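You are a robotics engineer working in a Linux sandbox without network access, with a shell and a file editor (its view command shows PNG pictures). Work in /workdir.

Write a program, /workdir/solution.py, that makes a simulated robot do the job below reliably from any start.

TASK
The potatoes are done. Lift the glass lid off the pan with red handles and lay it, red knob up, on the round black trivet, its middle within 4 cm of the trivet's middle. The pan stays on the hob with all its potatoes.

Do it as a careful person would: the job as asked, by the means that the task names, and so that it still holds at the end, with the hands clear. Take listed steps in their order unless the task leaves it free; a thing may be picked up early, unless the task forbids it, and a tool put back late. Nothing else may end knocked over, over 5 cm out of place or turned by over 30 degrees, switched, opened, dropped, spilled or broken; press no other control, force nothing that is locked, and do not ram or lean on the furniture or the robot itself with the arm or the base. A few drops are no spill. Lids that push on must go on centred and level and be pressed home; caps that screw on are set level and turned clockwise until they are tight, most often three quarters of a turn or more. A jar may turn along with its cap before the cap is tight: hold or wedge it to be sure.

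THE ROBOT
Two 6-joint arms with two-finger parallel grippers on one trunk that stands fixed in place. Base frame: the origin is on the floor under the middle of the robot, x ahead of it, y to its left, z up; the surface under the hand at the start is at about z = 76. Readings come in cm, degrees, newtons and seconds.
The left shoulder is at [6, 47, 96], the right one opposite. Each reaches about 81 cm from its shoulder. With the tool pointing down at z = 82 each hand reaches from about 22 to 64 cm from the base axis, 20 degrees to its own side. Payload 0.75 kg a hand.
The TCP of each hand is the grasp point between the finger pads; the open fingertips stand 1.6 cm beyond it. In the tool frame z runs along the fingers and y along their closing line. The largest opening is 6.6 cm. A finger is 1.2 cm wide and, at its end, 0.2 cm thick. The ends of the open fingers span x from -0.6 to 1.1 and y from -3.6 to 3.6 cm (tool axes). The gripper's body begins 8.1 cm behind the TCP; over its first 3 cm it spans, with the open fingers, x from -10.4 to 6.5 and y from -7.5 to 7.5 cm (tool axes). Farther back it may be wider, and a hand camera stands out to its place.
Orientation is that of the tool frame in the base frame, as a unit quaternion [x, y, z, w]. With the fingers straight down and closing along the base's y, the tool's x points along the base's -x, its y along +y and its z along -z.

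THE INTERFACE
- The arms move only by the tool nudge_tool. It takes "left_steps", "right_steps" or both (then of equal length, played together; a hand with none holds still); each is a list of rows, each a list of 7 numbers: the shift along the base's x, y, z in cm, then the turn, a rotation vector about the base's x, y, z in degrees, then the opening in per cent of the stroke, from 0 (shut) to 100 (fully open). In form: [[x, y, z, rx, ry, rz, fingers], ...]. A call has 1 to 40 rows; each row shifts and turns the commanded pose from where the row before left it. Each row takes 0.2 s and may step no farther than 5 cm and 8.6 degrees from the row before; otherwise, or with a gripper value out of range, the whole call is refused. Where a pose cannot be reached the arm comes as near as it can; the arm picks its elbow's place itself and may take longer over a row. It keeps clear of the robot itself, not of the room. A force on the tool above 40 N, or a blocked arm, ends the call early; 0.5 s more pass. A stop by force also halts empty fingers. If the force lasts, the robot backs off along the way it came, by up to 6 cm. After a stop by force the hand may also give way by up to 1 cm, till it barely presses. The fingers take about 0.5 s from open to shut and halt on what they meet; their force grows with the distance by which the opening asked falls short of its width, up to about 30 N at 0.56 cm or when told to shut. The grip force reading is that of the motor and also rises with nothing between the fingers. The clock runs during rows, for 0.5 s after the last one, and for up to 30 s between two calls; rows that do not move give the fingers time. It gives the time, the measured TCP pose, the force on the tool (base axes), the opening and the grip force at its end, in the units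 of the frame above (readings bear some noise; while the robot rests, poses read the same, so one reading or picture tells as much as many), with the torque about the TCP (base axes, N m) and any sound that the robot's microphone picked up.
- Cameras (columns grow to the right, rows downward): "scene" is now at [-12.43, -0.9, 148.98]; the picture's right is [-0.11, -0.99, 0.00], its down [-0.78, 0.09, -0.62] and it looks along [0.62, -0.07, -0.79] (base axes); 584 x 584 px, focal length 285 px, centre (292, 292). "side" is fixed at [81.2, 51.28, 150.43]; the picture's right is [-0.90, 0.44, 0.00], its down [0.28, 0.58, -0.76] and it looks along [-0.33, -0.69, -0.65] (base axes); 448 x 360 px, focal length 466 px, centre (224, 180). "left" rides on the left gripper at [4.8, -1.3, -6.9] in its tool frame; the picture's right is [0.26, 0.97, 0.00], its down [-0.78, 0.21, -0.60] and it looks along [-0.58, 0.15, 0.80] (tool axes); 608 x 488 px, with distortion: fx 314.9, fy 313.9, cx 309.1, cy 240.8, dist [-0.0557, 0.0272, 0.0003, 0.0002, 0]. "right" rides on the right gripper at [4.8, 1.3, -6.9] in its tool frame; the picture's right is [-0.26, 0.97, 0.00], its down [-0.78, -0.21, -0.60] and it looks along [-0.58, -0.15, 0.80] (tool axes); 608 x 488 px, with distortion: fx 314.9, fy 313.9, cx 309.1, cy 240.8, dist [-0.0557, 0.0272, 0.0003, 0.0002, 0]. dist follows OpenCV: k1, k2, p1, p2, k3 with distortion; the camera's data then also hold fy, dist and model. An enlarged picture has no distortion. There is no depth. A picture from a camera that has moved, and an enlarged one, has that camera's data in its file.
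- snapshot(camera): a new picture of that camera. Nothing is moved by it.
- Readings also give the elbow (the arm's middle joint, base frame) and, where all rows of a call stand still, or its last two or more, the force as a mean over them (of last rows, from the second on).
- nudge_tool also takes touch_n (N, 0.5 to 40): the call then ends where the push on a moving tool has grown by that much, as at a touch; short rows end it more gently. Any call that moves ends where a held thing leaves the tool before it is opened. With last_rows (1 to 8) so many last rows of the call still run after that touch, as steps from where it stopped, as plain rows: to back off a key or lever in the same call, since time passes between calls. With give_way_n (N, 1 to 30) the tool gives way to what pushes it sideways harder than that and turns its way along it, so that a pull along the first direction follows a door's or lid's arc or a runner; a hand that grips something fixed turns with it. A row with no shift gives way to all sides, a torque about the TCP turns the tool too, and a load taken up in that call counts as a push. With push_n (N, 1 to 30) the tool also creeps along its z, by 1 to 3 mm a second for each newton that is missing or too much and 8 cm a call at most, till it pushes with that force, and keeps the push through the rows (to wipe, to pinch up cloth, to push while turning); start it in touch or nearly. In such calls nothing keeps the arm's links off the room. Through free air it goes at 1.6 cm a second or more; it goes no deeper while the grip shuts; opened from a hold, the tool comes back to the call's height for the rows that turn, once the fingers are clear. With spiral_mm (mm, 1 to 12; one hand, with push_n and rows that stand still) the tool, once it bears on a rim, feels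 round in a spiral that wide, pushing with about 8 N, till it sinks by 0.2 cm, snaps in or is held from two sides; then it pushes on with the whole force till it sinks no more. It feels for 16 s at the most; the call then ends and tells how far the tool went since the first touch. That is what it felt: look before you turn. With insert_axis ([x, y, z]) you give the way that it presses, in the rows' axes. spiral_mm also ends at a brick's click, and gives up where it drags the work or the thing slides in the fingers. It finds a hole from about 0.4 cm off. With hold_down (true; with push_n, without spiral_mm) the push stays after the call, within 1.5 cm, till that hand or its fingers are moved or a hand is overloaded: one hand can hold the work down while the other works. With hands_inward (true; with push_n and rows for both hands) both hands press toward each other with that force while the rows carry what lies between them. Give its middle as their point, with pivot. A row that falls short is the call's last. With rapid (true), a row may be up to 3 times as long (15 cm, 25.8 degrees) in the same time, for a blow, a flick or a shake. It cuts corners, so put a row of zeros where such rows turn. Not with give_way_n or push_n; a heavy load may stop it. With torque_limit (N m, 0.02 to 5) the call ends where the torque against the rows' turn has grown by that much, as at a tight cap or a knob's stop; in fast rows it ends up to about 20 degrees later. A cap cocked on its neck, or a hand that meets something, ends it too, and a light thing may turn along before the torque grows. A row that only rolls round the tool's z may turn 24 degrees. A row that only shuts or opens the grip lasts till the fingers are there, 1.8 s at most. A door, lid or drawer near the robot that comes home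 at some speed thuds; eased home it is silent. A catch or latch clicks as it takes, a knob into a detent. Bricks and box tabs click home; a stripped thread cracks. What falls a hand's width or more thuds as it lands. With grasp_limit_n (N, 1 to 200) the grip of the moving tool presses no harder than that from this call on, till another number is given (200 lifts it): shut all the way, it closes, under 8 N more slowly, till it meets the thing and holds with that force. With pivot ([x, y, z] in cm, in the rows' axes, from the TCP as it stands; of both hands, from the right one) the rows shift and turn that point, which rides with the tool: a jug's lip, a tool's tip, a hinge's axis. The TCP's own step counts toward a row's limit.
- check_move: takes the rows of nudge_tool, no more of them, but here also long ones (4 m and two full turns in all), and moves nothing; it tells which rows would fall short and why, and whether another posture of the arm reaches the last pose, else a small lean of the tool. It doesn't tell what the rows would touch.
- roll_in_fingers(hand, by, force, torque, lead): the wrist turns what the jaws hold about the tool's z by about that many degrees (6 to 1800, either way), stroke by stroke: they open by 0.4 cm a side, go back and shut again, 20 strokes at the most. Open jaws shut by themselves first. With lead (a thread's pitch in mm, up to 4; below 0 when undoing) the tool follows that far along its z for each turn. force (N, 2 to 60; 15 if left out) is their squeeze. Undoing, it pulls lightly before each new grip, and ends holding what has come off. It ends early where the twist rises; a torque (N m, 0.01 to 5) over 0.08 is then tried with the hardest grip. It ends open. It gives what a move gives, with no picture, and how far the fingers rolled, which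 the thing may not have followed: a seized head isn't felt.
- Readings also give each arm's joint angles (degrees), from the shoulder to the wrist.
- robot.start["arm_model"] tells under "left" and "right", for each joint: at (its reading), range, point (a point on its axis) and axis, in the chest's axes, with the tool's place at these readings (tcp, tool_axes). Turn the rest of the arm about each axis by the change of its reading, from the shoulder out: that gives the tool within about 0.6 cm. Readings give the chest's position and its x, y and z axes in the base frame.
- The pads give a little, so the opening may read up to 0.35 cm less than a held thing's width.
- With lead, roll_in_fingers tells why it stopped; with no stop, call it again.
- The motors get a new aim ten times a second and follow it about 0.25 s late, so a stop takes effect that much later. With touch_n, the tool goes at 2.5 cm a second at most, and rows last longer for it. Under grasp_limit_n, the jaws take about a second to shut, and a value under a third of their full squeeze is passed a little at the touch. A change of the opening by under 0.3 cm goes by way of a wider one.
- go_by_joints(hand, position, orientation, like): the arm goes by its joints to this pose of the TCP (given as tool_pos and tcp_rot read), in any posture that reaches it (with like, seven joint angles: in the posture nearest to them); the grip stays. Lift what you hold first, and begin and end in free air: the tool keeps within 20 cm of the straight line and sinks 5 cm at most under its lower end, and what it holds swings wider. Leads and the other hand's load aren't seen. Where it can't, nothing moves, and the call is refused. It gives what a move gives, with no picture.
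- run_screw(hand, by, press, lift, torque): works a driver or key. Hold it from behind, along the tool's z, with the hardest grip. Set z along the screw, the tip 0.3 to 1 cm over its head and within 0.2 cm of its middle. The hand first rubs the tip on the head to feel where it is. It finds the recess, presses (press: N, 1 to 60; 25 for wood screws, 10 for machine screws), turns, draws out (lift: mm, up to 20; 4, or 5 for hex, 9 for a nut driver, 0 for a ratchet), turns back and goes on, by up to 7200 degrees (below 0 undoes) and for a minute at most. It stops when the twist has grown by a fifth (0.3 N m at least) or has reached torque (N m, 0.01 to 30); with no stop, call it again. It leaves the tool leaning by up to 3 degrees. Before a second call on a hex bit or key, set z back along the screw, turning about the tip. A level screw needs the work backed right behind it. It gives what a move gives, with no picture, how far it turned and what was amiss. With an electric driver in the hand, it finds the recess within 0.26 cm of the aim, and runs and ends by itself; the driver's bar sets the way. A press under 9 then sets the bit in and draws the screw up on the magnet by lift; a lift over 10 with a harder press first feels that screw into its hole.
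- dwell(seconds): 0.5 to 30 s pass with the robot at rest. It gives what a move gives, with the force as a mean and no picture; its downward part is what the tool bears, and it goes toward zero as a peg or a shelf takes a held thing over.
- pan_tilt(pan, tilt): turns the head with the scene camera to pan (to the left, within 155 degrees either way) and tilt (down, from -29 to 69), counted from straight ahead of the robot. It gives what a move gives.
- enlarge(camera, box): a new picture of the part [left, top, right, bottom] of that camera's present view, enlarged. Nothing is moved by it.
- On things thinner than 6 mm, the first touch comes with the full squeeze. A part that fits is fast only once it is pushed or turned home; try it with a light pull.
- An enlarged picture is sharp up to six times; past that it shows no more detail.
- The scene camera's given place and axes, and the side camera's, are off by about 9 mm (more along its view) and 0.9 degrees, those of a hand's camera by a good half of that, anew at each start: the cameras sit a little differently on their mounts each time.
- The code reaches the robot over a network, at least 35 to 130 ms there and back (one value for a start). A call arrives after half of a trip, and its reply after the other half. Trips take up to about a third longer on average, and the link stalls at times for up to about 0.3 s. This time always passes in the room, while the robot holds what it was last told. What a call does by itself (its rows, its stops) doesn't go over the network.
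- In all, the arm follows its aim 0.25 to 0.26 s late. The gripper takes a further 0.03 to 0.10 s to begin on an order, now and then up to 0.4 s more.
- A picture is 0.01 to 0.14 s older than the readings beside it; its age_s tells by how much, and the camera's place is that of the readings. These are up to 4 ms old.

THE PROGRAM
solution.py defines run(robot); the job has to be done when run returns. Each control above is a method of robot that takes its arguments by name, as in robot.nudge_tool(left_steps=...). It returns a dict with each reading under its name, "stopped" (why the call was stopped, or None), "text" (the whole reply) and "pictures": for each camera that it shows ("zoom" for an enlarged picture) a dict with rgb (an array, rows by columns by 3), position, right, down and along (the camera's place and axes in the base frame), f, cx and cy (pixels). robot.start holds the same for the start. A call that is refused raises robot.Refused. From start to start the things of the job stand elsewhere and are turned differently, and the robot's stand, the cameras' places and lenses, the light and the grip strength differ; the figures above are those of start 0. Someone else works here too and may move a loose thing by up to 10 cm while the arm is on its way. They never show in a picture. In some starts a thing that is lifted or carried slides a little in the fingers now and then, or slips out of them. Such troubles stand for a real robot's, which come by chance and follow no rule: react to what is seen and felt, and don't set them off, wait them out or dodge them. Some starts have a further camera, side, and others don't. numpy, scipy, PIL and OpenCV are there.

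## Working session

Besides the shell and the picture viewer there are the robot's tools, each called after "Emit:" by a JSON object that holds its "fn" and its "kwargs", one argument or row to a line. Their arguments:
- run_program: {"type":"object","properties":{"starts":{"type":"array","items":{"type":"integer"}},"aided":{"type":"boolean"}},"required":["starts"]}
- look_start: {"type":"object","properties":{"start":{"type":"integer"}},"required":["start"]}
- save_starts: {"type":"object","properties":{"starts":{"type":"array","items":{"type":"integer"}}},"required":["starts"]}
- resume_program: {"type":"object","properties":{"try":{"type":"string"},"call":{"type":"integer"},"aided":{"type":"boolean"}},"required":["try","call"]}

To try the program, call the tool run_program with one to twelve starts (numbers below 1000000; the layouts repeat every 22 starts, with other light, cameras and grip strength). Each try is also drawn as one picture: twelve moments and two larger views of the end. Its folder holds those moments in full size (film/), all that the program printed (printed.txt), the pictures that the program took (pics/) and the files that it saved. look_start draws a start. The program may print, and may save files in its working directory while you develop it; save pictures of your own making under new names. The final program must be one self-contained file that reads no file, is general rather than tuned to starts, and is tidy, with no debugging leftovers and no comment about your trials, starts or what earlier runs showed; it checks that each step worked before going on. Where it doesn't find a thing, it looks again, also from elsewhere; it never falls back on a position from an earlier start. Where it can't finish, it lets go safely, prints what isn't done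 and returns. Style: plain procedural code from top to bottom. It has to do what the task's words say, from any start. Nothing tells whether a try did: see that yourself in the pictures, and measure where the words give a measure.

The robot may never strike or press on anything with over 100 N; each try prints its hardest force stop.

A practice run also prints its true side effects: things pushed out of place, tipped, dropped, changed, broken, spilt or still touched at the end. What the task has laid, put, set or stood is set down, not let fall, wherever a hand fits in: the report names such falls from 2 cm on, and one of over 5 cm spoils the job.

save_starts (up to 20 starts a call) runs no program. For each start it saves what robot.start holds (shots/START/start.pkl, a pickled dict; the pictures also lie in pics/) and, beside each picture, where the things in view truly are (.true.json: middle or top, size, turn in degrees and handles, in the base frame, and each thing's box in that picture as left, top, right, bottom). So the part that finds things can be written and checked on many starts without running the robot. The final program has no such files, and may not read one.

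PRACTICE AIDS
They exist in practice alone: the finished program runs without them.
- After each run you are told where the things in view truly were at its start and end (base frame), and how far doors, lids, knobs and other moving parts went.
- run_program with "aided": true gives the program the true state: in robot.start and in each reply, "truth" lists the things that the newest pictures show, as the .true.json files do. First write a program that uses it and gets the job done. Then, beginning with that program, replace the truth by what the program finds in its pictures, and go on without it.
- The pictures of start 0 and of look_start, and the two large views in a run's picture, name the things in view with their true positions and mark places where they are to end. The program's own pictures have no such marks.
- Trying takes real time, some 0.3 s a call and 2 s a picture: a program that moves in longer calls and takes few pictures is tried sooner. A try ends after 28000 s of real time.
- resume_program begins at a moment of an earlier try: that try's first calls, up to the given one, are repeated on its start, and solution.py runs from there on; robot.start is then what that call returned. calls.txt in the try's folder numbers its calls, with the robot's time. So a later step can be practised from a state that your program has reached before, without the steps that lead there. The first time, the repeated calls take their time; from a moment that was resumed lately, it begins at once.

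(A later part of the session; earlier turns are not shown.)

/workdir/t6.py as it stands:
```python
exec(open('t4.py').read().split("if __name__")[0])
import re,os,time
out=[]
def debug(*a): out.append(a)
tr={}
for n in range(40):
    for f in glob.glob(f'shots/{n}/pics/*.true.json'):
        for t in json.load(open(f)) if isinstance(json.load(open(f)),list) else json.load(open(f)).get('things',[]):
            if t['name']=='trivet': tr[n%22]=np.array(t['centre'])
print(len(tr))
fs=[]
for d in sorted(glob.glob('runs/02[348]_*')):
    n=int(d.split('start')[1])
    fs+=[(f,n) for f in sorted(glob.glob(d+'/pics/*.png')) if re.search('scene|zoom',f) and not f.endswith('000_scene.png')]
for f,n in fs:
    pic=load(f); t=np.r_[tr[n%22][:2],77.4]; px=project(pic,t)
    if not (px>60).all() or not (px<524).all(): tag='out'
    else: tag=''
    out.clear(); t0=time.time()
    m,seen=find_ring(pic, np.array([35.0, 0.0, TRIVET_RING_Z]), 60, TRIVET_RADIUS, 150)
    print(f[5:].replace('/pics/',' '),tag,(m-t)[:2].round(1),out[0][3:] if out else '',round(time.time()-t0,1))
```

```bash
cd /workdir; ls; wc -l main.py; cat mk.sh dbg.py lg.sh ex.sh; sed -n 1,330p main.py
```

```text
act.py
base.py
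co.py
col.py
dbg.py
e1.py
e2.py
e3.py
e4.py
e5.py
e6.py
ex.sh
exp_head.py
exp_head2.py
exp_tail.py
exp_tail2.py
fr.py
geo.py
ik.py
kin.py
lg.sh
m.png
m0.png
m12.png
main.py
main_v1.py
main_v2.py
main_v3.py
mk.sh
mont.py
pics
runs
see.py
shots
solution.py
start0
t1.py
t2.py
t3.py
t4.py
t5.py
t6.py
t7.py
t8.py
t9.py
tab.py
tips.py
734 main.py
# development build: the log goes to a file, only the verdict is printed
cat main.py dbg.py > solution.py
cat >> solution.py <<'X'
import builtins
LOG = []
def print(*a):
    LOG.append(" ".join(map(str, a)))
    if LOG[-1].startswith(("Done", "Not")) or "!!" in LOG[-1]: builtins.print(LOG[-1][:8], LOG[-1].split("!!")[-1][:200])
_run = run
def run(robot):
    try: _run(robot)
    finally: open("log.txt", "w").write("\n".join(LOG) + "\n")
X


np.set_printoptions(precision=2, suppress=True, linewidth=250)
def debug(*a): print("     ", *a)
def debug_arm(arm, d):
    n, h = arm["now"], arm["hand"]
    e = [l.replace("(right hand)", "").replace("the force on the tool passed its limit at", "").split(";")[0].split("(the readings")[0][:70] for l in n["text"].split("\n") if not l.startswith(("left_", "right_", "left joints", "right joints", "chest", "head", "clock", "stops so"))]
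    t = [(*x["centre"], x["tilt"]) for x in n.get("truth", []) if x["name"] in ("glass pan lid",)]
    print(f"{n['clock']:.1f} {h[0]} by", d[:3].round(1), "at", np.round(n[h + "_tool_pos"], 1), "F", round(float(np.linalg.norm(n[h + "_wrist_force"]))), n[h + "_wrist_force"][2], "w", n[h + "_grip_width"], "q", np.round(n[h + "_joint angles"]).astype(int)[[0,1,3,4,5,6]], *t, "!!" if e or n["stopped"] else "", e or n["stopped"] or "")
grep -v "knob fits" runs/$1/log.txt | sed -n "/${2:-grip plan}/,\$p" | cut -c1-${3:-210}
# experiment build: main + debug + the experiment's own run()
cat main.py dbg.py > solution.py
cat >> solution.py <<'Y'
def make_arm(robot, hand="right", opening=0, pitch=20, shift=(0.32, 0.69, 0.46)):
    side = 1 if hand == "left" else -1
    arm = {"hand": hand, "side": side, "shoulder": SHOULDER * [1, side, 1], "now": robot.start, "opening": opening, "tilt": tilted(pitch)}
    arm["now"] = robot.dwell(seconds=0.5) if hand + "_tool_pos" not in robot.start else robot.start
    pic = snapshot(robot, hand)
    arm["camera_shift"] = camera_axes(pic) @ orientation(arm).apply(shift)
    return arm
_debug = debug
def debug(*a):
    if a[0] != "knob fits": _debug(*a)
Y
cat $1 >> solution.py
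"""Lift the glass lid off the pan by its knob and lay it on the trivet. Lengths in cm, base frame."""
import cv2
import numpy as np
from scipy import ndimage
from scipy.interpolate import interp1d
from scipy.optimize import least_squares
from scipy.spatial.transform import Rotation

UP = np.array([0.0, 0.0, 1.0])
TABLE_Z = 76.0

# The things. Heights on the lid count from the middle of the knob's head.
TRIVET_RADIUS = 9.0
TRIVET_RING_Z = TABLE_Z + 1.4
HOB_SIDE_Z = TABLE_Z + 3.5
LID_RADIUS = 12.55
LID_RIM_BELOW_HEAD = 5.6
LID_FOOT_BELOW_HEAD = 6.3
LAID_HEAD_Z = TABLE_Z + LID_FOOT_BELOW_HEAD + 0.5
KNOB_RADIUS = 2.56
KNOB_PROFILE = [(2.05, -2.8), (2.02, -2.5), (1.17, -2.05), (1.15, -1.25), (1.28, -1.0),
                (2.5, -0.32), (2.56, 0.05), (2.37, 0.38), (1.35, 0.8)]

# The robot. Finger points and the grip point are in the tool frame.
SHOULDER = np.array([6.0, 47.0, 96.0])
ARM_LENGTH = 60.6
HAND_LENGTH = 20.0
DECK_EDGE_X = 17.5
DECK_Z = 83.4
FINGER_TIPS = np.array([[0.7, -3.3, 1.6], [0.7, 3.3, 1.6]])
FINGER_OUTLINES = [[(-32, 16), (-4, 0), (0, 1), (13, 24), (9, 46)],  # pixels from the tips, in the right hand's camera
                   [(12, 51), (2, 32), (1, 0), (32, 2)]]
GRIP_HEIGHT = -0.4
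GRIP_DEPTHS = np.arange(2.4, -0.3, -0.1)
HEAD_TILT = 50
LIFTING_REACH = 63.0
SINKING_LEAD, HOLDING_LEAD, RISING_LEAD = 0.9, 2.5, 3.8
WRIST_LEAD = 2.2
LEAST_BEND = 8.5
HOVER_HEAD_Z = DECK_Z + LID_FOOT_BELOW_HEAD + 3.0
ATTEMPTS = 1


# ---------------------------------------------------------------- camera geometry

def unit(v):
    return v / np.linalg.norm(v, axis=-1, keepdims=True)


def level_distance(a, b):
    return np.linalg.norm((a - b)[..., :2], axis=-1)


def camera_axes(pic):
    return np.array([pic["right"], pic["down"], pic["along"]], float)


def lens(pic):
    matrix = np.array([[pic["f"], 0, pic["cx"]], [0, pic.get("fy", pic["f"]), pic["cy"]], [0, 0, 1]], float)
    return matrix, np.array(pic.get("dist", np.zeros(5)), float)


def project(pic, points):
    local = (points.reshape(-1, 3) - pic["position"]) @ camera_axes(pic).T
    matrix, (k1, k2, _, _, k3) = lens(pic)
    flat = local[:, :2] / np.maximum(local[:, 2:], 1e-3)
    r2 = np.minimum((flat ** 2).sum(1, keepdims=True), 4.0)
    flat = flat * (1 + r2 * (k1 + r2 * (k2 + r2 * k3)))
    return (flat * np.diag(matrix)[:2] + matrix[:2, 2]).reshape(points.shape[:-1] + (2,))


def rays(pic, pixels):
    flat = cv2.undistortPoints(np.asarray(pixels, float).reshape(-1, 1, 2), *lens(pic))[:, 0]
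    return unit(np.c_[flat, np.ones(len(flat))] @ camera_axes(pic))


def at_height(pic, point, height):
    """The point at that height which the camera sees in the same direction."""
    sight = point - pic["position"]
    return pic["position"] + sight * (height - pic["position"][2]) / sight[2]


def colours_at(pic, points):
    """Colours of a 2-D array of points; white where they lie outside the picture."""
    pixels = np.clip(project(pic, points), -9, 9999).astype(np.float32)
    return cv2.remap(pic["rgb"].astype(np.float32), pixels[..., 0], pixels[..., 1], cv2.INTER_LINEAR,
                     borderValue=(255, 255, 255))


def snapshot(robot, camera):
    return robot.snapshot(camera=camera)["pictures"][camera]


def close_up(robot, camera, pic, point, reach):
    """A new, enlarged picture of what lies within reach of the point; pic is the camera's present view."""
    size = np.array(pic["rgb"].shape[1::-1])
    half = np.clip(reach * pic["f"] / np.linalg.norm(point - pic["position"]), 30, size.min() / 2 - 1)
    middle = np.clip(project(pic, point), half, size - 1 - half)
    box = [int(v) for v in np.r_[middle - half, middle + half]]
    return robot.enlarge(camera=camera, box=box)["pictures"]["zoom"]


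# ---------------------------------------------------------------- finding the knob

def knob_distance_field(cell=0.025, half=8.0):
    """Signed distance from the knob's surface as a function of radius and height."""
    section = np.array(KNOB_PROFILE + [(-r, h) for r, h in reversed(KNOB_PROFILE)])
    solid = np.zeros((int(2 * half / cell),) * 2, np.uint8)
    cv2.fillPoly(solid, [np.round((section + half) / cell).astype(np.int32)], 1)
    field = (ndimage.distance_transform_edt(1 - solid) - ndimage.distance_transform_edt(solid)) * cell
    return lambda r, h: ndimage.map_coordinates(field, [(h + half) / cell, (r + half) / cell], order=1, mode="nearest")


KNOB_DISTANCE = knob_distance_field()


def red_outlines(pic):
    r, g, b = cv2.split(cv2.GaussianBlur(pic["rgb"].astype(np.float32), (0, 0), 0.6))
    mask = ((r - 2 * g + b) / (r + 12) > 0.47).astype(np.uint8)
    outlines = cv2.findContours(mask, cv2.RETR_EXTERNAL, cv2.CHAIN_APPROX_NONE)[0]
    return [o[:, 0] for o in outlines if cv2.contourArea(o) > 25]


def rough_head(pic, outline):
    """Where the knob's head would be if this outline were the knob's."""
    edge = rays(pic, outline)
    sight = unit(edge.mean(0))
    distance = 2 * KNOB_RADIUS / np.ptp(edge @ unit(np.cross(sight, UP)))
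    return pic["position"] + distance * sight + 0.7 * UP


def fit_knob(pic, outline, guess):
    """Place and tilt the knob's shape so that the rays through the outline graze it."""
    eye = pic["position"]
    edge = rays(pic, outline[np.linspace(0, len(outline) - 1, 120).astype(int)])
    distance = np.linalg.norm(guess - eye)
    pixel = distance / pic["f"]
    along = np.linspace(-3.6, 3.6, 61)

    def gaps(x):
        axis = unit(np.r_[x[3:], 1.0])
        points = eye - x[:3] + edge[:, None] * ((edge @ (x[:3] - axis - eye))[:, None] + along)[..., None]
        height = points @ axis
        radius = np.sqrt(np.maximum((points ** 2).sum(-1) - height ** 2, 0))
        return KNOB_DISTANCE(radius, height).min(1) + 0.9 * pixel

    x = np.r_[guess, 0.0, 0.0]
    for scale in (0.3, 0.06):
        x = least_squares(lambda v: np.r_[gaps(v), 0.3 * v[3:]], x, loss="cauchy", f_scale=scale,
                          x_scale=[1, 1, 1, 0.3, 0.3], max_nfev=40).x
        if eye[2] < x[2] - 1:
            # Seen from this low, the glass hides the knob's foot.
            level = eye[2] + level_distance(eye, x[:3]) * edge[:, 2] / np.hypot(edge[:, 0], edge[:, 1])
            edge = edge[level > min(x[2] - 1.6, np.median(level))]
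    plausible = abs(np.linalg.norm(x[:3] - eye) / distance - 1) < 0.3
    match = np.mean(np.abs(gaps(x)) < 0.1 + 0.7 * pixel) if plausible else 0.0
    return {"head": x[:3], "axis": unit(np.r_[x[3:], 1.0]), "match": match}


def knob_near(pic, expected, within, least_match):
    """The best fit of the knob to the red shapes around the expected place, or None."""
    fits = []
    for outline in red_outlines(pic):
        guess = rough_head(pic, outline)
        if np.linalg.norm(guess - expected) < within + 2:
            fits.append(fit_knob(pic, outline, guess))
        if cv2.pointPolygonTest(outline, tuple(project(pic, expected).tolist()), False) > 0:
            fits.append(fit_knob(pic, outline, expected))
    debug("knob fits", [(f["head"], f["axis"], round(f["match"], 2)) for f in fits])
    fits = [f for f in fits if f["match"] >= least_match and np.linalg.norm(f["head"] - expected) < within]
    return max(fits, key=lambda f: f["match"], default=None)


def find_knob(robot, camera, pic):
    """Enlarge each red shape that has about the knob's size, until one has its outline too."""
    outlines = sorted(red_outlines(pic), key=lambda o: -cv2.contourArea(o) / cv2.arcLength(o, True) ** 2)
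    guesses = [rough_head(pic, o) for o in outlines]
    for guess in [g for g in guesses if TABLE_Z - 18 < g[2] < TABLE_Z + 36][:6]:
        knob = knob_near(close_up(robot, camera, pic, guess, 14), guess, 30, 0.8)
        if knob and TABLE_Z < knob["head"][2] < TABLE_Z + 28:
            return dict(knob, eye=pic["position"])
    return None


# ---------------------------------------------------------------- finding the trivet and its surroundings

def greyness(colours):
    """Green over red: about 1 on grey things, 0.75 on the wood seen through the lid, 0.55 on the bare wood."""
    return np.minimum(colours[..., 1] / (colours[..., 0] + 1), 1.0)


def grey_against_wood(inside, outside):
    """How much the greyness on the two sides of an edge looks like a grey thing on the table (0 to 1)."""
    return np.clip(np.minimum.reduce([(inside - outside - 0.04) / 0.1, (inside - 0.78) / 0.08, (outside - 0.3) / 0.1]), 0, 1)


def level_grid(middle, reach, cell):
    steps = np.arange(-reach, reach, cell)
    x, y = np.meshgrid(steps, steps, indexing="ij")
    return middle + np.dstack([x, y, 0 * x])


def compass(count):
    angles = np.linspace(0, 2 * np.pi, count, endpoint=False)
    return np.c_[np.cos(angles), np.sin(angles), np.zeros(count)]


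def find_ring(pic, near, within, radius, brightest, cell=0.4):
    """The middle of the best level, grey ring on the wood, and the share of its outer edge that was seen."""
    grid = level_grid(near, within + radius + 2, cell)
    colours = colours_at(pic, grid)
    outside = greyness(colours)
    inside = outside * (colours[..., 1] < brightest)
    score = np.zeros_like(outside)
    for way in compass(48)[:24, :2]:
        ends = [grey_against_wood(np.roll(inside, np.round(end * (radius - 0.5) / cell).astype(int), (0, 1)),
                                  np.roll(outside, np.round(end * (radius + 0.9) / cell).astype(int), (0, 1)))
                for end in (way, -way)]
        score += np.minimum(*ends) + 0.25 * np.maximum(*ends)
    score[level_distance(grid, near) > within] = 0
    middle = grid[np.unravel_index(score.argmax(), score.shape)]

    ways = compass(180)
    points = middle + ways[:, None] * np.arange(radius - 1.6, radius + 1.7, 0.05)[:, None]
    colours = colours_at(pic, points)
    inside = ndimage.uniform_filter1d(greyness(colours) * (colours[..., 1] < brightest), 9, axis=1, origin=4)
    outside = ndimage.uniform_filter1d(greyness(colours), 11, axis=1, origin=-5)
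    step = (inside - outside) * (grey_against_wood(inside, outside) > 0.5)
    edge = points[np.arange(len(ways)), step.argmax(1)][step.max(1) > 0]
    if len(edge) < 25:
        return middle, 0.0
    fit = least_squares(lambda c: np.linalg.norm(edge[:, :2] - c, axis=1) - radius, middle[:2], loss="cauchy", f_scale=0.2)
    debug("ring", radius, fit.x, round(float(score.max() / 30), 2), round(np.sum(np.abs(fit.fun) < 0.35) / len(ways), 2))
    return np.r_[fit.x, middle[2]], np.sum(np.abs(fit.fun) < 0.35) / len(ways)


def spot_trivet(pic, least_seen=0.4):
    middle, seen = find_ring(pic, np.array([35.0, 0.0, TRIVET_RING_Z]), 60, TRIVET_RADIUS, 150)
    return middle if seen > least_seen else None


def find_trivet(robot, camera, pic, knob):
    """Enlarge the likeliest place of the trivet, and the lid's place if the lid is low enough to cover it."""
    places = [spot_trivet(pic, 0.15)]
    if knob and knob["head"][2] < LAID_HEAD_Z + 4:
        places.append(np.r_[knob["head"][:2], TRIVET_RING_Z])
    for place in places:
        trivet = None if place is None else spot_trivet(close_up(robot, camera, pic, place, 20))
        if trivet is not None:
            return trivet
    return None


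def surroundings(pic, pan, trivet, cell=0.4):
    """The two things the lid must pass on its way down: the edge of the robot's deck, and the hob."""
    x, y = np.meshgrid(np.arange(DECK_EDGE_X - 4.5, DECK_EDGE_X + 4.5, 0.1), trivet[1] + np.arange(-18.0, 19.0))
    strip = colours_at(pic, np.dstack([x, y, np.full_like(x, DECK_Z)]))
    unlike_deck = np.linalg.norm(strip - strip[:, :3].mean(1, keepdims=True), axis=2)
    half_way = np.maximum(unlike_deck.max(1, keepdims=True) / 2, 12)
    deck_x = np.median(x[0, np.argmax(unlike_deck > half_way, axis=1)])

    grid = level_grid(HOB_SIDE_Z, cell)
    dark = wood_and_iron(colours_at(pic, grid))[1] > 0.5
    dark &= level_distance(grid, at_height(pic, trivet, HOB_SIDE_Z)) > TRIVET_RADIUS + 1.5
    labels = ndimage.label(ndimage.binary_opening(dark, iterations=2))[0]
    hob = np.isin(labels, labels[level_distance(grid, pan) < 20]) & (labels > 0)
    return {"deck_x": deck_x, "hob": grid[hob & ~ndimage.binary_erosion(hob)]}


def landing_spot(trivet, around, clearance):
    """The place nearest to the trivet's middle at which the wider lid keeps clear of the deck and the hob."""
    offsets = (compass(24)[:, None] * np.arange(0, 2.71, 0.15)[:, None]).reshape(-1, 3)
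    spots = trivet + offsets
    room = spots[:, 0] - around["deck_x"]
    if len(around["hob"]):
        room = np.minimum(room, level_distance(spots[:, None], around["hob"]).min(1))
    best = np.argmax(np.minimum(room - LID_RADIUS, clearance) - 0.3 * np.linalg.norm(offsets, axis=1))
    debug("spot offset", offsets[best], "room", room[best] - LID_RADIUS)
    return spots[best]


# ---------------------------------------------------------------- moving an arm

def reading(arm, name):
    return arm["now"][arm["hand"] + "_" + name]


def position(arm):
    return np.array(reading(arm, "tool_pos"))


def orientation(arm):
    return Rotation.from_quat(reading(arm, "tcp_rot"))


def heading(arm, points):
    """The tool's level direction at these points.

    It is swung inward from the line to the shoulder: the wrist then never passes through its straight,
    singular pose, and stays away from the shoulder where the point is near.
    """
    out = points - arm["shoulder"]
    swing = np.interp(np.hypot(out[..., 0], out[..., 1]), [28, 40, 52, 68, 78], [72, 55, 35, 15, 8])
    angle = np.arctan2(out[..., 1], out[..., 0]) - arm["side"] * np.radians(swing)
    return Rotation.from_rotvec(angle[..., None] * UP)


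def tilted(pitch, roll=0.0):
    """The tool's turn from its heading, with the fingers pointing pitch degrees below the level."""
    return Rotation.from_euler("YZ", [90 + pitch, roll], degrees=True)


def arm_shape(arm, points, rotations):
    """The upper arm's rise above the level and the elbow's bend, in degrees, at these poses of the tool."""
    wrist = points - HAND_LENGTH * rotations.apply(UP) - arm["shoulder"]
    half_bend = np.arccos(np.minimum(np.linalg.norm(wrist, axis=-1) / ARM_LENGTH, 1.0))
    return np.degrees(np.arcsin(unit(wrist)[..., 2]) + half_bend), np.degrees(2 * half_bend)


def play(robot, arm, rows):
    """Run rows of shifts and turns with the present opening; False if they were cut short."""
    for first in range(0, len(rows), 40):
        steps = [[*map(float, row), arm["opening"]] for row in rows[first:first + 40]]
        arm["now"] = robot.nudge_tool(**{arm["hand"] + "_steps": steps})
        debug_arm(arm, np.sum(rows, 0))
        if arm["now"]["stopped"] or arm["hand"] + " hand out of reach" in arm["now"]["text"]:
            return False
    return True
```

```bash
cd /workdir; sed -n 330,900p main.py
```

```text
def follow(robot, arm, poses, pace):
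    """Follow poses(share) from share 0 to 1, gently at both ends; pace is in cm a row.

    The elbow is slowed as it straightens, because there its friction reads as a large force on the tool.
    """
    shares = np.linspace(0, 1, 201)
    points, rotations = poses(shares)
    bend = arm_shape(arm, points, rotations)[1]
    effort = np.max([np.linalg.norm(np.diff(points, axis=0), axis=1) / pace,
                     np.degrees((rotations[1:] * rotations[:-1].inv()).magnitude()) / min(3.5 * pace, 5.5),
                     np.abs(np.diff(bend)) / np.maximum(bend[1:] / 22, 1.0)], axis=0)
    effort = np.r_[0, np.cumsum(effort + 1e-6)]
    time = np.linspace(0, 1, int(1.2 * effort[-1]) + 3)
    eased = time - 0.5 * np.sin(2 * np.pi * time) / (2 * np.pi)
    points, rotations = poses(np.interp(eased * effort[-1], effort, shares))
    turns = (rotations[1:] * rotations[:-1].inv()).as_rotvec(degrees=True)
    return play(robot, arm, np.c_[np.diff(points, axis=0), turns])


def move(robot, arm, goal, pace=3.0):
    """Go straight to the goal, ending in the arm's tilt; go on after a stop, which friction alone can cause."""
    for _ in range(4):
        start = position(arm)
        tilt = heading(arm, start).inv() * orientation(arm)
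        turn = (arm["tilt"] * tilt.inv()).as_rotvec()

        def poses(shares):
            points = start + shares[:, None] * (goal - start)
            return points, heading(arm, points) * Rotation.from_rotvec(shares[:, None] * turn) * tilt

        if follow(robot, arm, poses, pace):
            return True
        if np.linalg.norm(position(arm) - start) < 0.5:
            break
    return False


def set_fingers(robot, arm, opening):
    arm["opening"] = opening
    play(robot, arm, np.zeros((4, 6)))


def park(robot, arm):
    """Take the hand up and to its own side, out of the head camera's view."""
    arm["tilt"] = tilted(90)
    return move(robot, arm, np.array([32.0, 58.0 * arm["side"], TABLE_Z + 30]), 3.5)


# ---------------------------------------------------------------- moving a loaded arm by its posture
# A posture is the arm's bearing, the upper arm's rise, the elbow's bend, and the hand's swing, pitch and roll.

def posture(arm):
    wrist = position(arm) - HAND_LENGTH * orientation(arm).apply(UP) - arm["shoulder"]
    bearing = np.degrees(np.arctan2(wrist[1], wrist[0]))
    pointing, slope, roll = orientation(arm).as_euler("ZYZ", degrees=True)
    upper, bend = arm_shape(arm, position(arm), orientation(arm))
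    return np.array([bearing, upper, bend, (pointing - bearing + 180) % 360 - 180, slope - 90, roll])


def held_head(arm):
    return position(arm) + orientation(arm).apply(arm["grip"])


def posture_at(arm, head, swing):
    """The posture with this swing that holds the lid level, its knob's head at this point."""
    hand = (Rotation.from_euler("Z", swing, degrees=True) * tilted(arm["pitch"])).apply(arm["grip"] + HAND_LENGTH * UP)
    out = head - arm["shoulder"]
    ahead = np.sqrt(max(out[0] ** 2 + out[1] ** 2 - hand[1] ** 2, 1.0))
    reach, rise = ahead - hand[0], out[2] - hand[2]
    half_bend = np.arccos(min(np.hypot(reach, rise) / ARM_LENGTH, 1.0))
    bearing = np.arctan2(out[1], out[0]) - np.arctan2(hand[1], ahead)
    return np.r_[np.degrees([bearing, np.arctan2(rise, reach) + half_bend, 2 * half_bend]), swing, arm["pitch"], 0.0]


def easiest_posture(arm, head, most_swing):
    """The posture for this point that spares the shoulder a rise, by swinging the hand further inward."""
    _, upper, _, swing, _, _ = arm["posture"]
    for amount in np.arange(np.clip(abs(swing) - 6, 10, most_swing - 1), most_swing, 0.25):
        found = posture_at(arm, head, -arm["side"] * amount)
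        if found[1] <= upper - 0.5:
            break
    return found


def commanded_poses(arm, postures):
    """The tool's poses to command for rows of a posture and a lead: the angle by which the soft shoulder trails."""
    bearing, upper, bend, _, _, _, lead = np.radians(postures).T
    plane = Rotation.from_euler("ZY", np.c_[bearing, -lead])
    level = 90 - WRIST_LEAD * (arm["opening"] == 0)
    rotations = plane * Rotation.from_euler("ZYZ", postures[:, 3:6] + [0, level, 0], degrees=True)
    rise, reach = upper - bend / 2, ARM_LENGTH * np.cos(bend / 2)
    wrist = plane.apply(np.c_[reach * np.cos(rise), 0 * rise, reach * np.sin(rise)])
    return arm["shoulder"] + wrist + HAND_LENGTH * rotations.apply(UP), rotations


def brace(robot, arm):
    """Command the present posture anew, with the shoulder set to hold the lid's weight."""
    arm["posture"], arm["lead"] = posture(arm), HOLDING_LEAD
    points, rotations = commanded_poses(arm, np.r_[arm["posture"], arm["lead"]][None])
    arm["now"] = robot.go_by_joints(hand=arm["hand"], position=points[0].tolist(),
                                    orientation=rotations[0].as_quat().tolist(), like=reading(arm, "joint angles"))
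    debug_arm(arm, np.zeros(3))
    return not arm["now"]["stopped"]


def holding(arm):
    return arm["opening"] == 0 and 3.0 < reading(arm, "grip_width") < 5.6


def drive(robot, arm, goal, pace):
    """Take the braced arm to the goal posture, bracing again after a stop. False if it is stuck or loses the lid."""
    for _ in range(6):
        start, lead = arm["posture"], arm["lead"]
        if abs(goal[1] - start[1]) > 0.2:
            arm["lead"] = RISING_LEAD if goal[1] > start[1] else SINKING_LEAD
        arm["posture"] = goal
        path = interp1d([0, 0.2, 1], np.c_[[start, start, goal], [lead, arm["lead"], arm["lead"]]], axis=0)
        done = follow(robot, arm, lambda shares: commanded_poses(arm, path(np.clip(shares, 0, 1))), pace)
        debug("posture", posture(arm).round(1), "off", (goal - posture(arm)).round(1))
        if arm["opening"] == 0 and not holding(arm):
            return False
        if done:
            return True
        if not any(brace(robot, arm) for _ in range(3)):
            return False
    return False


# ---------------------------------------------------------------- the hand's camera

def find_fingertip(pic, near, corners, mirror):
    """The pixel around near at which the outline best parts a dark finger from its background, or None."""
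    brightness = np.log(cv2.GaussianBlur(pic["rgb"].max(2).astype(np.float32), (0, 0), 0.8) + 10)
    places = np.round(near) + np.mgrid[-55:56, -55:56].reshape(2, -1).T
    contrasts = []
    for a, b in zip(np.array(corners[:-1]), np.array(corners[1:])):
        outward = 2.0 * unit(b - a)[::-1] * [1, -1]
        for point in np.linspace(a, b, int(np.linalg.norm(b - a) / 3) + 2)[1:-1]:
            outside, inside = (ndimage.map_coordinates(brightness, (places + p * mirror).T[::-1], order=1)
                               for p in (point + outward, point - outward))
            contrasts.append(np.tanh((outside - inside) / 0.3))
    score = np.mean(contrasts, axis=0)
    debug("fingertip", round(float(score.max()), 2))
    return places[score > 0.95 * score.max()].mean(0) if score.max() > 0.4 else None


def camera_shift(arm, pic):
    """How far the hand's camera sits off its given place (camera axes), judged by the open fingertips."""
    tips = position(arm) + orientation(arm).apply(FINGER_TIPS * [1, -arm["side"], 1])
    seen = [find_fingertip(pic, near, corners, [-arm["side"], 1])
            for near, corners in zip(project(pic, tips), FINGER_OUTLINES)]
    if any(tip is None for tip in seen):
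        return None
    fit = least_squares(lambda shift: (project(pic, tips - shift) - seen).ravel(), np.zeros(3))
    debug("calibration", np.array(seen).ravel(), orientation(arm).inv().apply(fit.x), fit.fun)
    if np.abs(fit.fun).max() > 5 or np.linalg.norm(fit.x) > 2.5:
        return None
    return camera_axes(pic) @ fit.x


def knob_from_hand(robot, arm, expected, within):
    pic = snapshot(robot, arm["hand"])
    pic = dict(pic, position=pic["position"] + arm["camera_shift"] @ camera_axes(pic))
    knob = knob_near(pic, expected, within, 0.55)
    if knob:
        knob["in_tool"] = orientation(arm).inv().apply(knob["head"] - position(arm))
        debug("in tool", knob["in_tool"], orientation(arm).inv().apply(knob["axis"]))
    return knob


def check_grip(robot, arm):
    """Whether the fingers hold the knob; note where it now sits in them, for it may slide."""
    if not holding(arm):
        return False
    knob = knob_from_hand(robot, arm, held_head(arm), 2.5)
    if knob:
        arm["grip"] = knob["in_tool"]
    return True


# ---------------------------------------------------------------- the steps of the job

def views(robot, arms):
    """Ever more pictures to search in: straight ahead, to both sides, from the side camera, from the hands."""
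    for pan in (0, 35, -35):
        robot.pan_tilt(pan=pan, tilt=HEAD_TILT)
        yield "scene", snapshot(robot, "scene")
    if "side" in robot.start["pictures"]:
        yield "side", snapshot(robot, "side")
    for hand, arm in arms.items():
        arm["tilt"] = tilted(75)
        move(robot, arm, np.array([30.0, 22.0 * arm["side"], TABLE_Z + 42]))
        yield hand, snapshot(robot, hand)


def survey(robot, arms):
    """Find the knob and the trivet; end with the hands parked and the head looking ahead."""
    knob = trivet = None
    for count, (camera, pic) in enumerate(views(robot, arms)):
        if knob is None:
            knob = find_knob(robot, camera, pic)
        if trivet is None:
            trivet = find_trivet(robot, camera, pic, knob)
        if camera in arms:
            park(robot, arms[camera])
        if knob is not None and trivet is not None:
            break
    if count:
        robot.pan_tilt(pan=0, tilt=HEAD_TILT)
    return knob, trivet


def lid_is_laid(knob, trivet):
    head = at_height({"position": knob["eye"]}, knob["head"], LAID_HEAD_Z)
    debug("laid?", knob["head"], head - trivet, knob["axis"])
    return (abs(knob["head"][2] - LAID_HEAD_Z) < 3.5 and knob["axis"][2] > np.cos(np.radians(11))
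            and level_distance(head, trivet) < 3.5)


def plan_grip(arm, knob):
    """Set the deepest grip that leaves the elbow some bend for lifting.

    Deep between the fingers the knob's rim seats in their openings and cannot slide out. The pitch keeps
    both the fingertips and the hand's camera just above the glass.
    """
    facing = heading(arm, knob["head"])
    lean = np.cross(UP, facing.inv().apply(knob["axis"]))
    lean = Rotation.from_rotvec(lean if np.linalg.norm(lean) > np.sin(np.radians(9)) else np.zeros(3))
    for depth in GRIP_DEPTHS:
        arm["grip"] = np.array([GRIP_HEIGHT, 0.0, -depth])
        arm["pitch"] = 18.5 + 2.7 * depth
        arm["tilt"] = lean * tilted(arm["pitch"])
        rotation = facing * arm["tilt"]
        if arm_shape(arm, knob["head"] - rotation.apply(arm["grip"]), rotation)[1] > LEAST_BEND + 8:
            break
    debug("grip plan", arm["grip"], arm["pitch"], lean.as_rotvec(degrees=True))
    return rotation


def grip_knob(robot, arm, head):
    """Bring the fingers round the knob's head, steering by the hand's camera, and shut them."""
    hand = arm["hand"]
    lookout = head - 14 * heading(arm, head).apply([1, 0, 0])
    lookout[2] = max(head[2] + 7, TABLE_Z + 26)
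    for pitch in (20, 12, 28):
        arm["tilt"] = tilted(pitch)
        if not move(robot, arm, lookout):
            return False
        if arm["camera_shift"] is None:
            arm["camera_shift"] = camera_shift(arm, snapshot(robot, hand))
        if arm["camera_shift"] is not None:
            break
    else:
        return False
    if lookout[2] - head[2] > 10:
        arm["tilt"] = tilted(45)
        if not move(robot, arm, lookout - (lookout[2] - head[2] - 10) * UP):
            return False

    knob = knob_from_hand(robot, arm, head, 13)
    for gap in (10.0, 6.0, 2.5, 0.0):
        if knob is None or gap < 10 and np.linalg.norm(knob["head"] - head) > 2.5:
            return False
        head = knob["head"]
        if gap > 2:
            rotation = plan_grip(arm, knob)
        if not move(robot, arm, head - rotation.apply(arm["grip"] + gap * UP) + 0.1 * gap * UP, 1.0):
            return False
        knob = knob_from_hand(robot, arm, head, 13)
    if knob is None or np.any(np.abs(knob["in_tool"] - arm["grip"]) > [0.6, 0.7, 0.8]):
        return False
    arm["grip"] = knob["in_tool"]
    set_fingers(robot, arm, 0)
    return holding(arm)


def lift(robot, arm):
    """Raise the lid straight off what it lies on. Far out, where the shoulder is too weak, the elbow does it."""
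    head = held_head(arm)
    brace(robot, arm)
    goal = arm["posture"].copy()
    if level_distance(head, arm["shoulder"]) > LIFTING_REACH:
        goal[2] = max(goal[2] - 10, min(goal[2] - 7, LEAST_BEND), 4.0)
    else:
        lean = np.radians(np.hypot(goal[4] - arm["pitch"], goal[5]))
        rise = max(5.5 + LID_RADIUS * np.sin(lean), HOVER_HEAD_Z + 1 - head[2])
        goal += posture_at(arm, head + rise * UP, goal[3]) - posture_at(arm, head, goal[3])
    for _ in range(3):
        if not drive(robot, arm, goal, 0.8):
            return False
        if held_head(arm)[2] > head[2] + 2.8:
            break
        goal = goal - [0, 0, 0, 0, 1.5, 0]
    return check_grip(robot, arm) and held_head(arm)[2] > head[2] + 1.8


def carry(robot, arm, spot):
    """Bring the lifted lid to hover over the spot.

    The hand swings inward first, which takes the lid away from the pan and shortens the shoulder's lever.
    If the shoulder must rise from near full stretch, it does so before the elbow bends: together, their
    frictions would read as more than the force limit.
    """
    hover = easiest_posture(arm, np.r_[spot[:2], HOVER_HEAD_Z], 117)
    bearing, upper, bend, _, pitch, _ = arm["posture"]
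    inward, level = -arm["side"], [min(pitch, hover[4]), 0.0]
    route = [(np.r_[hover[0], upper, bend, hover[3], level], 2.5)]
    if hover[1] > upper and bend < 55:
        bearing = inward * max(inward * hover[0], inward * bearing + 8)
        raised = max(min(hover[1], 34), upper)
        route = [(np.r_[bearing, upper, LEAST_BEND, 120 * inward, level], 2.5),
                 (np.r_[bearing, raised + 1.5, LEAST_BEND, np.interp(raised, [20, 34], [118, 111]) * inward, level], 0.9)]
        if hover[1] > raised:
            route.append((np.r_[bearing, raised, 2 * raised - 11, hover[3:]], 2.5))
    route.append((hover, 1.6))
    return all(drive(robot, arm, *stage) for stage in route) and check_grip(robot, arm)


def aim(robot, arm, trivet, around, clearance):
    """Line the hovering lid up with the trivet, both seen in one picture. Give the place for the knob, or None."""
    scene = snapshot(robot, "scene")
    for _ in range(4):
        head = held_head(arm)
        pic = close_up(robot, "scene", scene, (trivet + head) / 2, 27)
        rim_read = head - LID_RIM_BELOW_HEAD * UP
        rim, seen = fit_ring(pic, rim_read, LID_RADIUS, False)
        debug("rim", rim, rim - rim_read, seen)
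        found = spot_trivet(pic)
        if found is not None:
            trivet = found
        shift = (landing_spot(trivet, around, clearance) - (rim if seen > 0.2 else rim_read)) * [1, 1, 0]
        debug("shift", shift)
        if np.linalg.norm(shift) < 1.0:
            break
        if not drive(robot, arm, easiest_posture(arm, np.r_[(head + shift)[:2], HOVER_HEAD_Z], 123), 1.5):
            return None
        if not check_grip(robot, arm):
            return None
    return head + shift


def lower(robot, arm, goal):
    """Lower the lid over the goal till it bears. Give the height of the knob's head then."""
    height, swing = held_head(arm)[2], arm["posture"][3]
    target, lag = goal.copy(), None
    while height > LAID_HEAD_Z - 5:
        step = 2.5 if held_head(arm)[2] > LAID_HEAD_Z + 3.5 else 1.0
        height -= step
        swing += 0.5 * step * arm["side"]
        if not drive(robot, arm, posture_at(arm, np.r_[target[:2], height], swing), 1.0):
            break
        head = held_head(arm)
        lag = min(head[2] - height, 0.5 if lag is None else lag + 0.1)
        debug("lower", head, "off", (head - goal)[:2], "lag", round(head[2] - height, 2))
        if head[2] - height > lag + 0.75:
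            break
        target += 0.6 * (goal - head)
    return held_head(arm)[2]


def let_go(robot, arm):
    """Open the fingers, leave the knob upward and park."""
    set_fingers(robot, arm, 100)
    brace(robot, arm)
    head, swing = held_head(arm), arm["posture"][3]
    if abs(swing) > 45:
        rise = posture_at(arm, head + 10 * UP, swing - 4 * arm["side"]) - posture_at(arm, head, swing)
        drive(robot, arm, arm["posture"] + rise, 1.2)
    else:
        back = position(arm) - 9 * orientation(arm).apply(UP) + 4 * UP
        move(robot, arm, back, 1.2)
        move(robot, arm, np.r_[back[:2], max(back[2] + 1, TABLE_Z + 20)], 2.0)
    park(robot, arm)


def run(robot):
    arms = {hand: {"hand": hand, "side": side, "shoulder": SHOULDER * [1, side, 1], "now": robot.start,
                   "opening": 100, "camera_shift": None, "grip": np.zeros(3), "pitch": 25.0} for hand, side in (("left", 1), ("right", -1))}
    for arm in arms.values():
        park(robot, arm)
    around = None
    for attempt in range(ATTEMPTS + 1):
        knob, trivet = survey(robot, arms)
        if knob is None or trivet is None:
            print("Not done: the", "lid" if knob is None else "trivet", "was not found.")
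            return
        if lid_is_laid(knob, trivet):
            print("Done: the lid lies on the trivet.")
            return
        if attempt == ATTEMPTS:
            break
        if around is None:
            around = surroundings(snapshot(robot, "scene"), knob["head"], trivet)
            debug("deck", around["deck_x"], "hob", level_distance(around["hob"], trivet).min() if len(around["hob"]) else None)
        arm = arms[min(arms, key=lambda h: level_distance(np.array([knob["head"], trivet]), arms[h]["shoulder"]).max())]
        if grip_knob(robot, arm, knob["head"]):
            goal = None
            if lift(robot, arm) and carry(robot, arm, landing_spot(trivet, around, 1.1)):
                goal = aim(robot, arm, trivet, around, 1.1)
            if holding(arm):
                lower(robot, arm, held_head(arm) if goal is None else goal)
                check_grip(robot, arm)
        let_go(robot, arm)
    print("Not done: the lid does not lie on the trivet.")
```

```bash
cd /workdir; grep -n "def wood_and_iron" -A12 main_v3.py; grep -n "def level_grid" -A6 main_v3.py; ls runs | tail -20; ls shots; cat t4.py | head -30; cat t7.py | head -60
```

```text
185:def wood_and_iron(colours):
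186-    """How much each colour looks like the table's wood, and like a dark grey thing (0 to 1)."""
187-    r, g, b = np.moveaxis(colours, -1, 0)
188-    warmth = (r - b) / (r + 8)
189-    wood = np.clip((warmth - 0.17) / 0.2, 0, 1) * np.clip((0.8 - g / (r + 1)) / 0.1, 0, 1)
190-    iron = np.clip((0.37 - warmth) / 0.2, 0, 1) * np.clip((170 - g) / 40, 0, 1)
191-    return wood, iron
192-
193-
194-def level_grid(height, cell):
195-    x, y = np.meshgrid(np.arange(10, 95, cell), np.arange(-80, 80, cell), indexing="ij")
196-    return np.dstack([x, y, np.full_like(x, height)])
197-
194:def level_grid(height, cell):
195-    x, y = np.meshgrid(np.arange(10, 95, cell), np.arange(-80, 80, cell), indexing="ij")
196-    return np.dstack([x, y, np.full_like(x, height)])
197-
198-
199-def compass(count):
200-    angles = np.linspace(0, 2 * np.pi, count, endpoint=False)
021_start0
022_start4
023_start0
023_start4
024_start2
024_start4
025_start2
026_start2
027_start2
028_start1
028_start12
028_start13
028_start14
028_start2
028_start20
029_start1
030_start1
031_start1
032_start1
033_start1
0
1
10
11
12
13
14
15
16
17
18
19
2
20
21
22
23
24
25
26
27
28
29
3
30
31
32
33
34
35
36
37
38
39
4
5
6
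7
8
9
import sys, json, glob
exec(open('main.py').read()); debug=lambda *a: None
np.set_printoptions(precision=2, suppress=True, linewidth=200)
def load(p):
    d=json.load(open(p[:-4]+'.json')); d['rgb']=cv2.imread(p)[...,::-1].copy()
    for k in ('position','right','down','along'): d[k]=np.array(d[k],float)
    return d
if __name__=='__main__':
  for p in ('runs/023_start0/pics/007_zoom.png','runs/023_start0/pics/064_zoom.png'):
    pic=load(p); c=np.array([28.6,-0.67,77.4])
    pts=c+compass(8)[:,None]*np.array([8.5,8.8,9.4,9.8,10.3])[:,None]
    col=colours_at(pic,pts); r,g,b=np.moveaxis(col,-1,0)
    print(np.c_[(r-b)/(r+8),g/(r+1),g])
exec(open('t6.py').read().split("fs=[]")[0])
res=[]
for n in range(40):
    pic=load(f'shots/{n}/pics/000_scene.png'); t=np.r_[tr[n%22][:2],77.4]
    out.clear(); m,seen=find_ring(pic, np.array([35.0, 0.0, TRIVET_RING_Z]), 60, TRIVET_RADIUS, 150)
    res.append(f"{n}:{np.linalg.norm(m-t):.0f}/{seen:.2f}")
print(*res)
for f,near in (('028_start14/pics/039_zoom',[32.0,-32.6,88.55]),('028_start20/pics/046_zoom',[33.1,-22.4,87.8]),('028_start20/pics/049_zoom',[32.2,-20.9,87.5]),('024_start4/pics/040_zoom',[32.4,-10.6,87.15]),('023_start0/pics/041_zoom',[30.7,-0.9,88.5]),('028_start12/pics/041_zoom',[38,-20,87.5]),('028_start2/pics/042_zoom',[32,-17,87.5]),
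   ('028_start14/pics/059_zoom',[32.0,-32.6,77.6]),('028_start20/pics/068_zoom',[32.0,-20.6,77.6]),('028_start12/pics/064_zoom',[38,-20,77.6]),('024_start4/pics/061_zoom',[32,-11,77.6]),('023_start0/pics/064_zoom',[32,0,77.6])):
    out.clear(); find_ring(load('runs/'+f+'.png'),np.array(near),7,LID_RADIUS,256); print(f,out)
```

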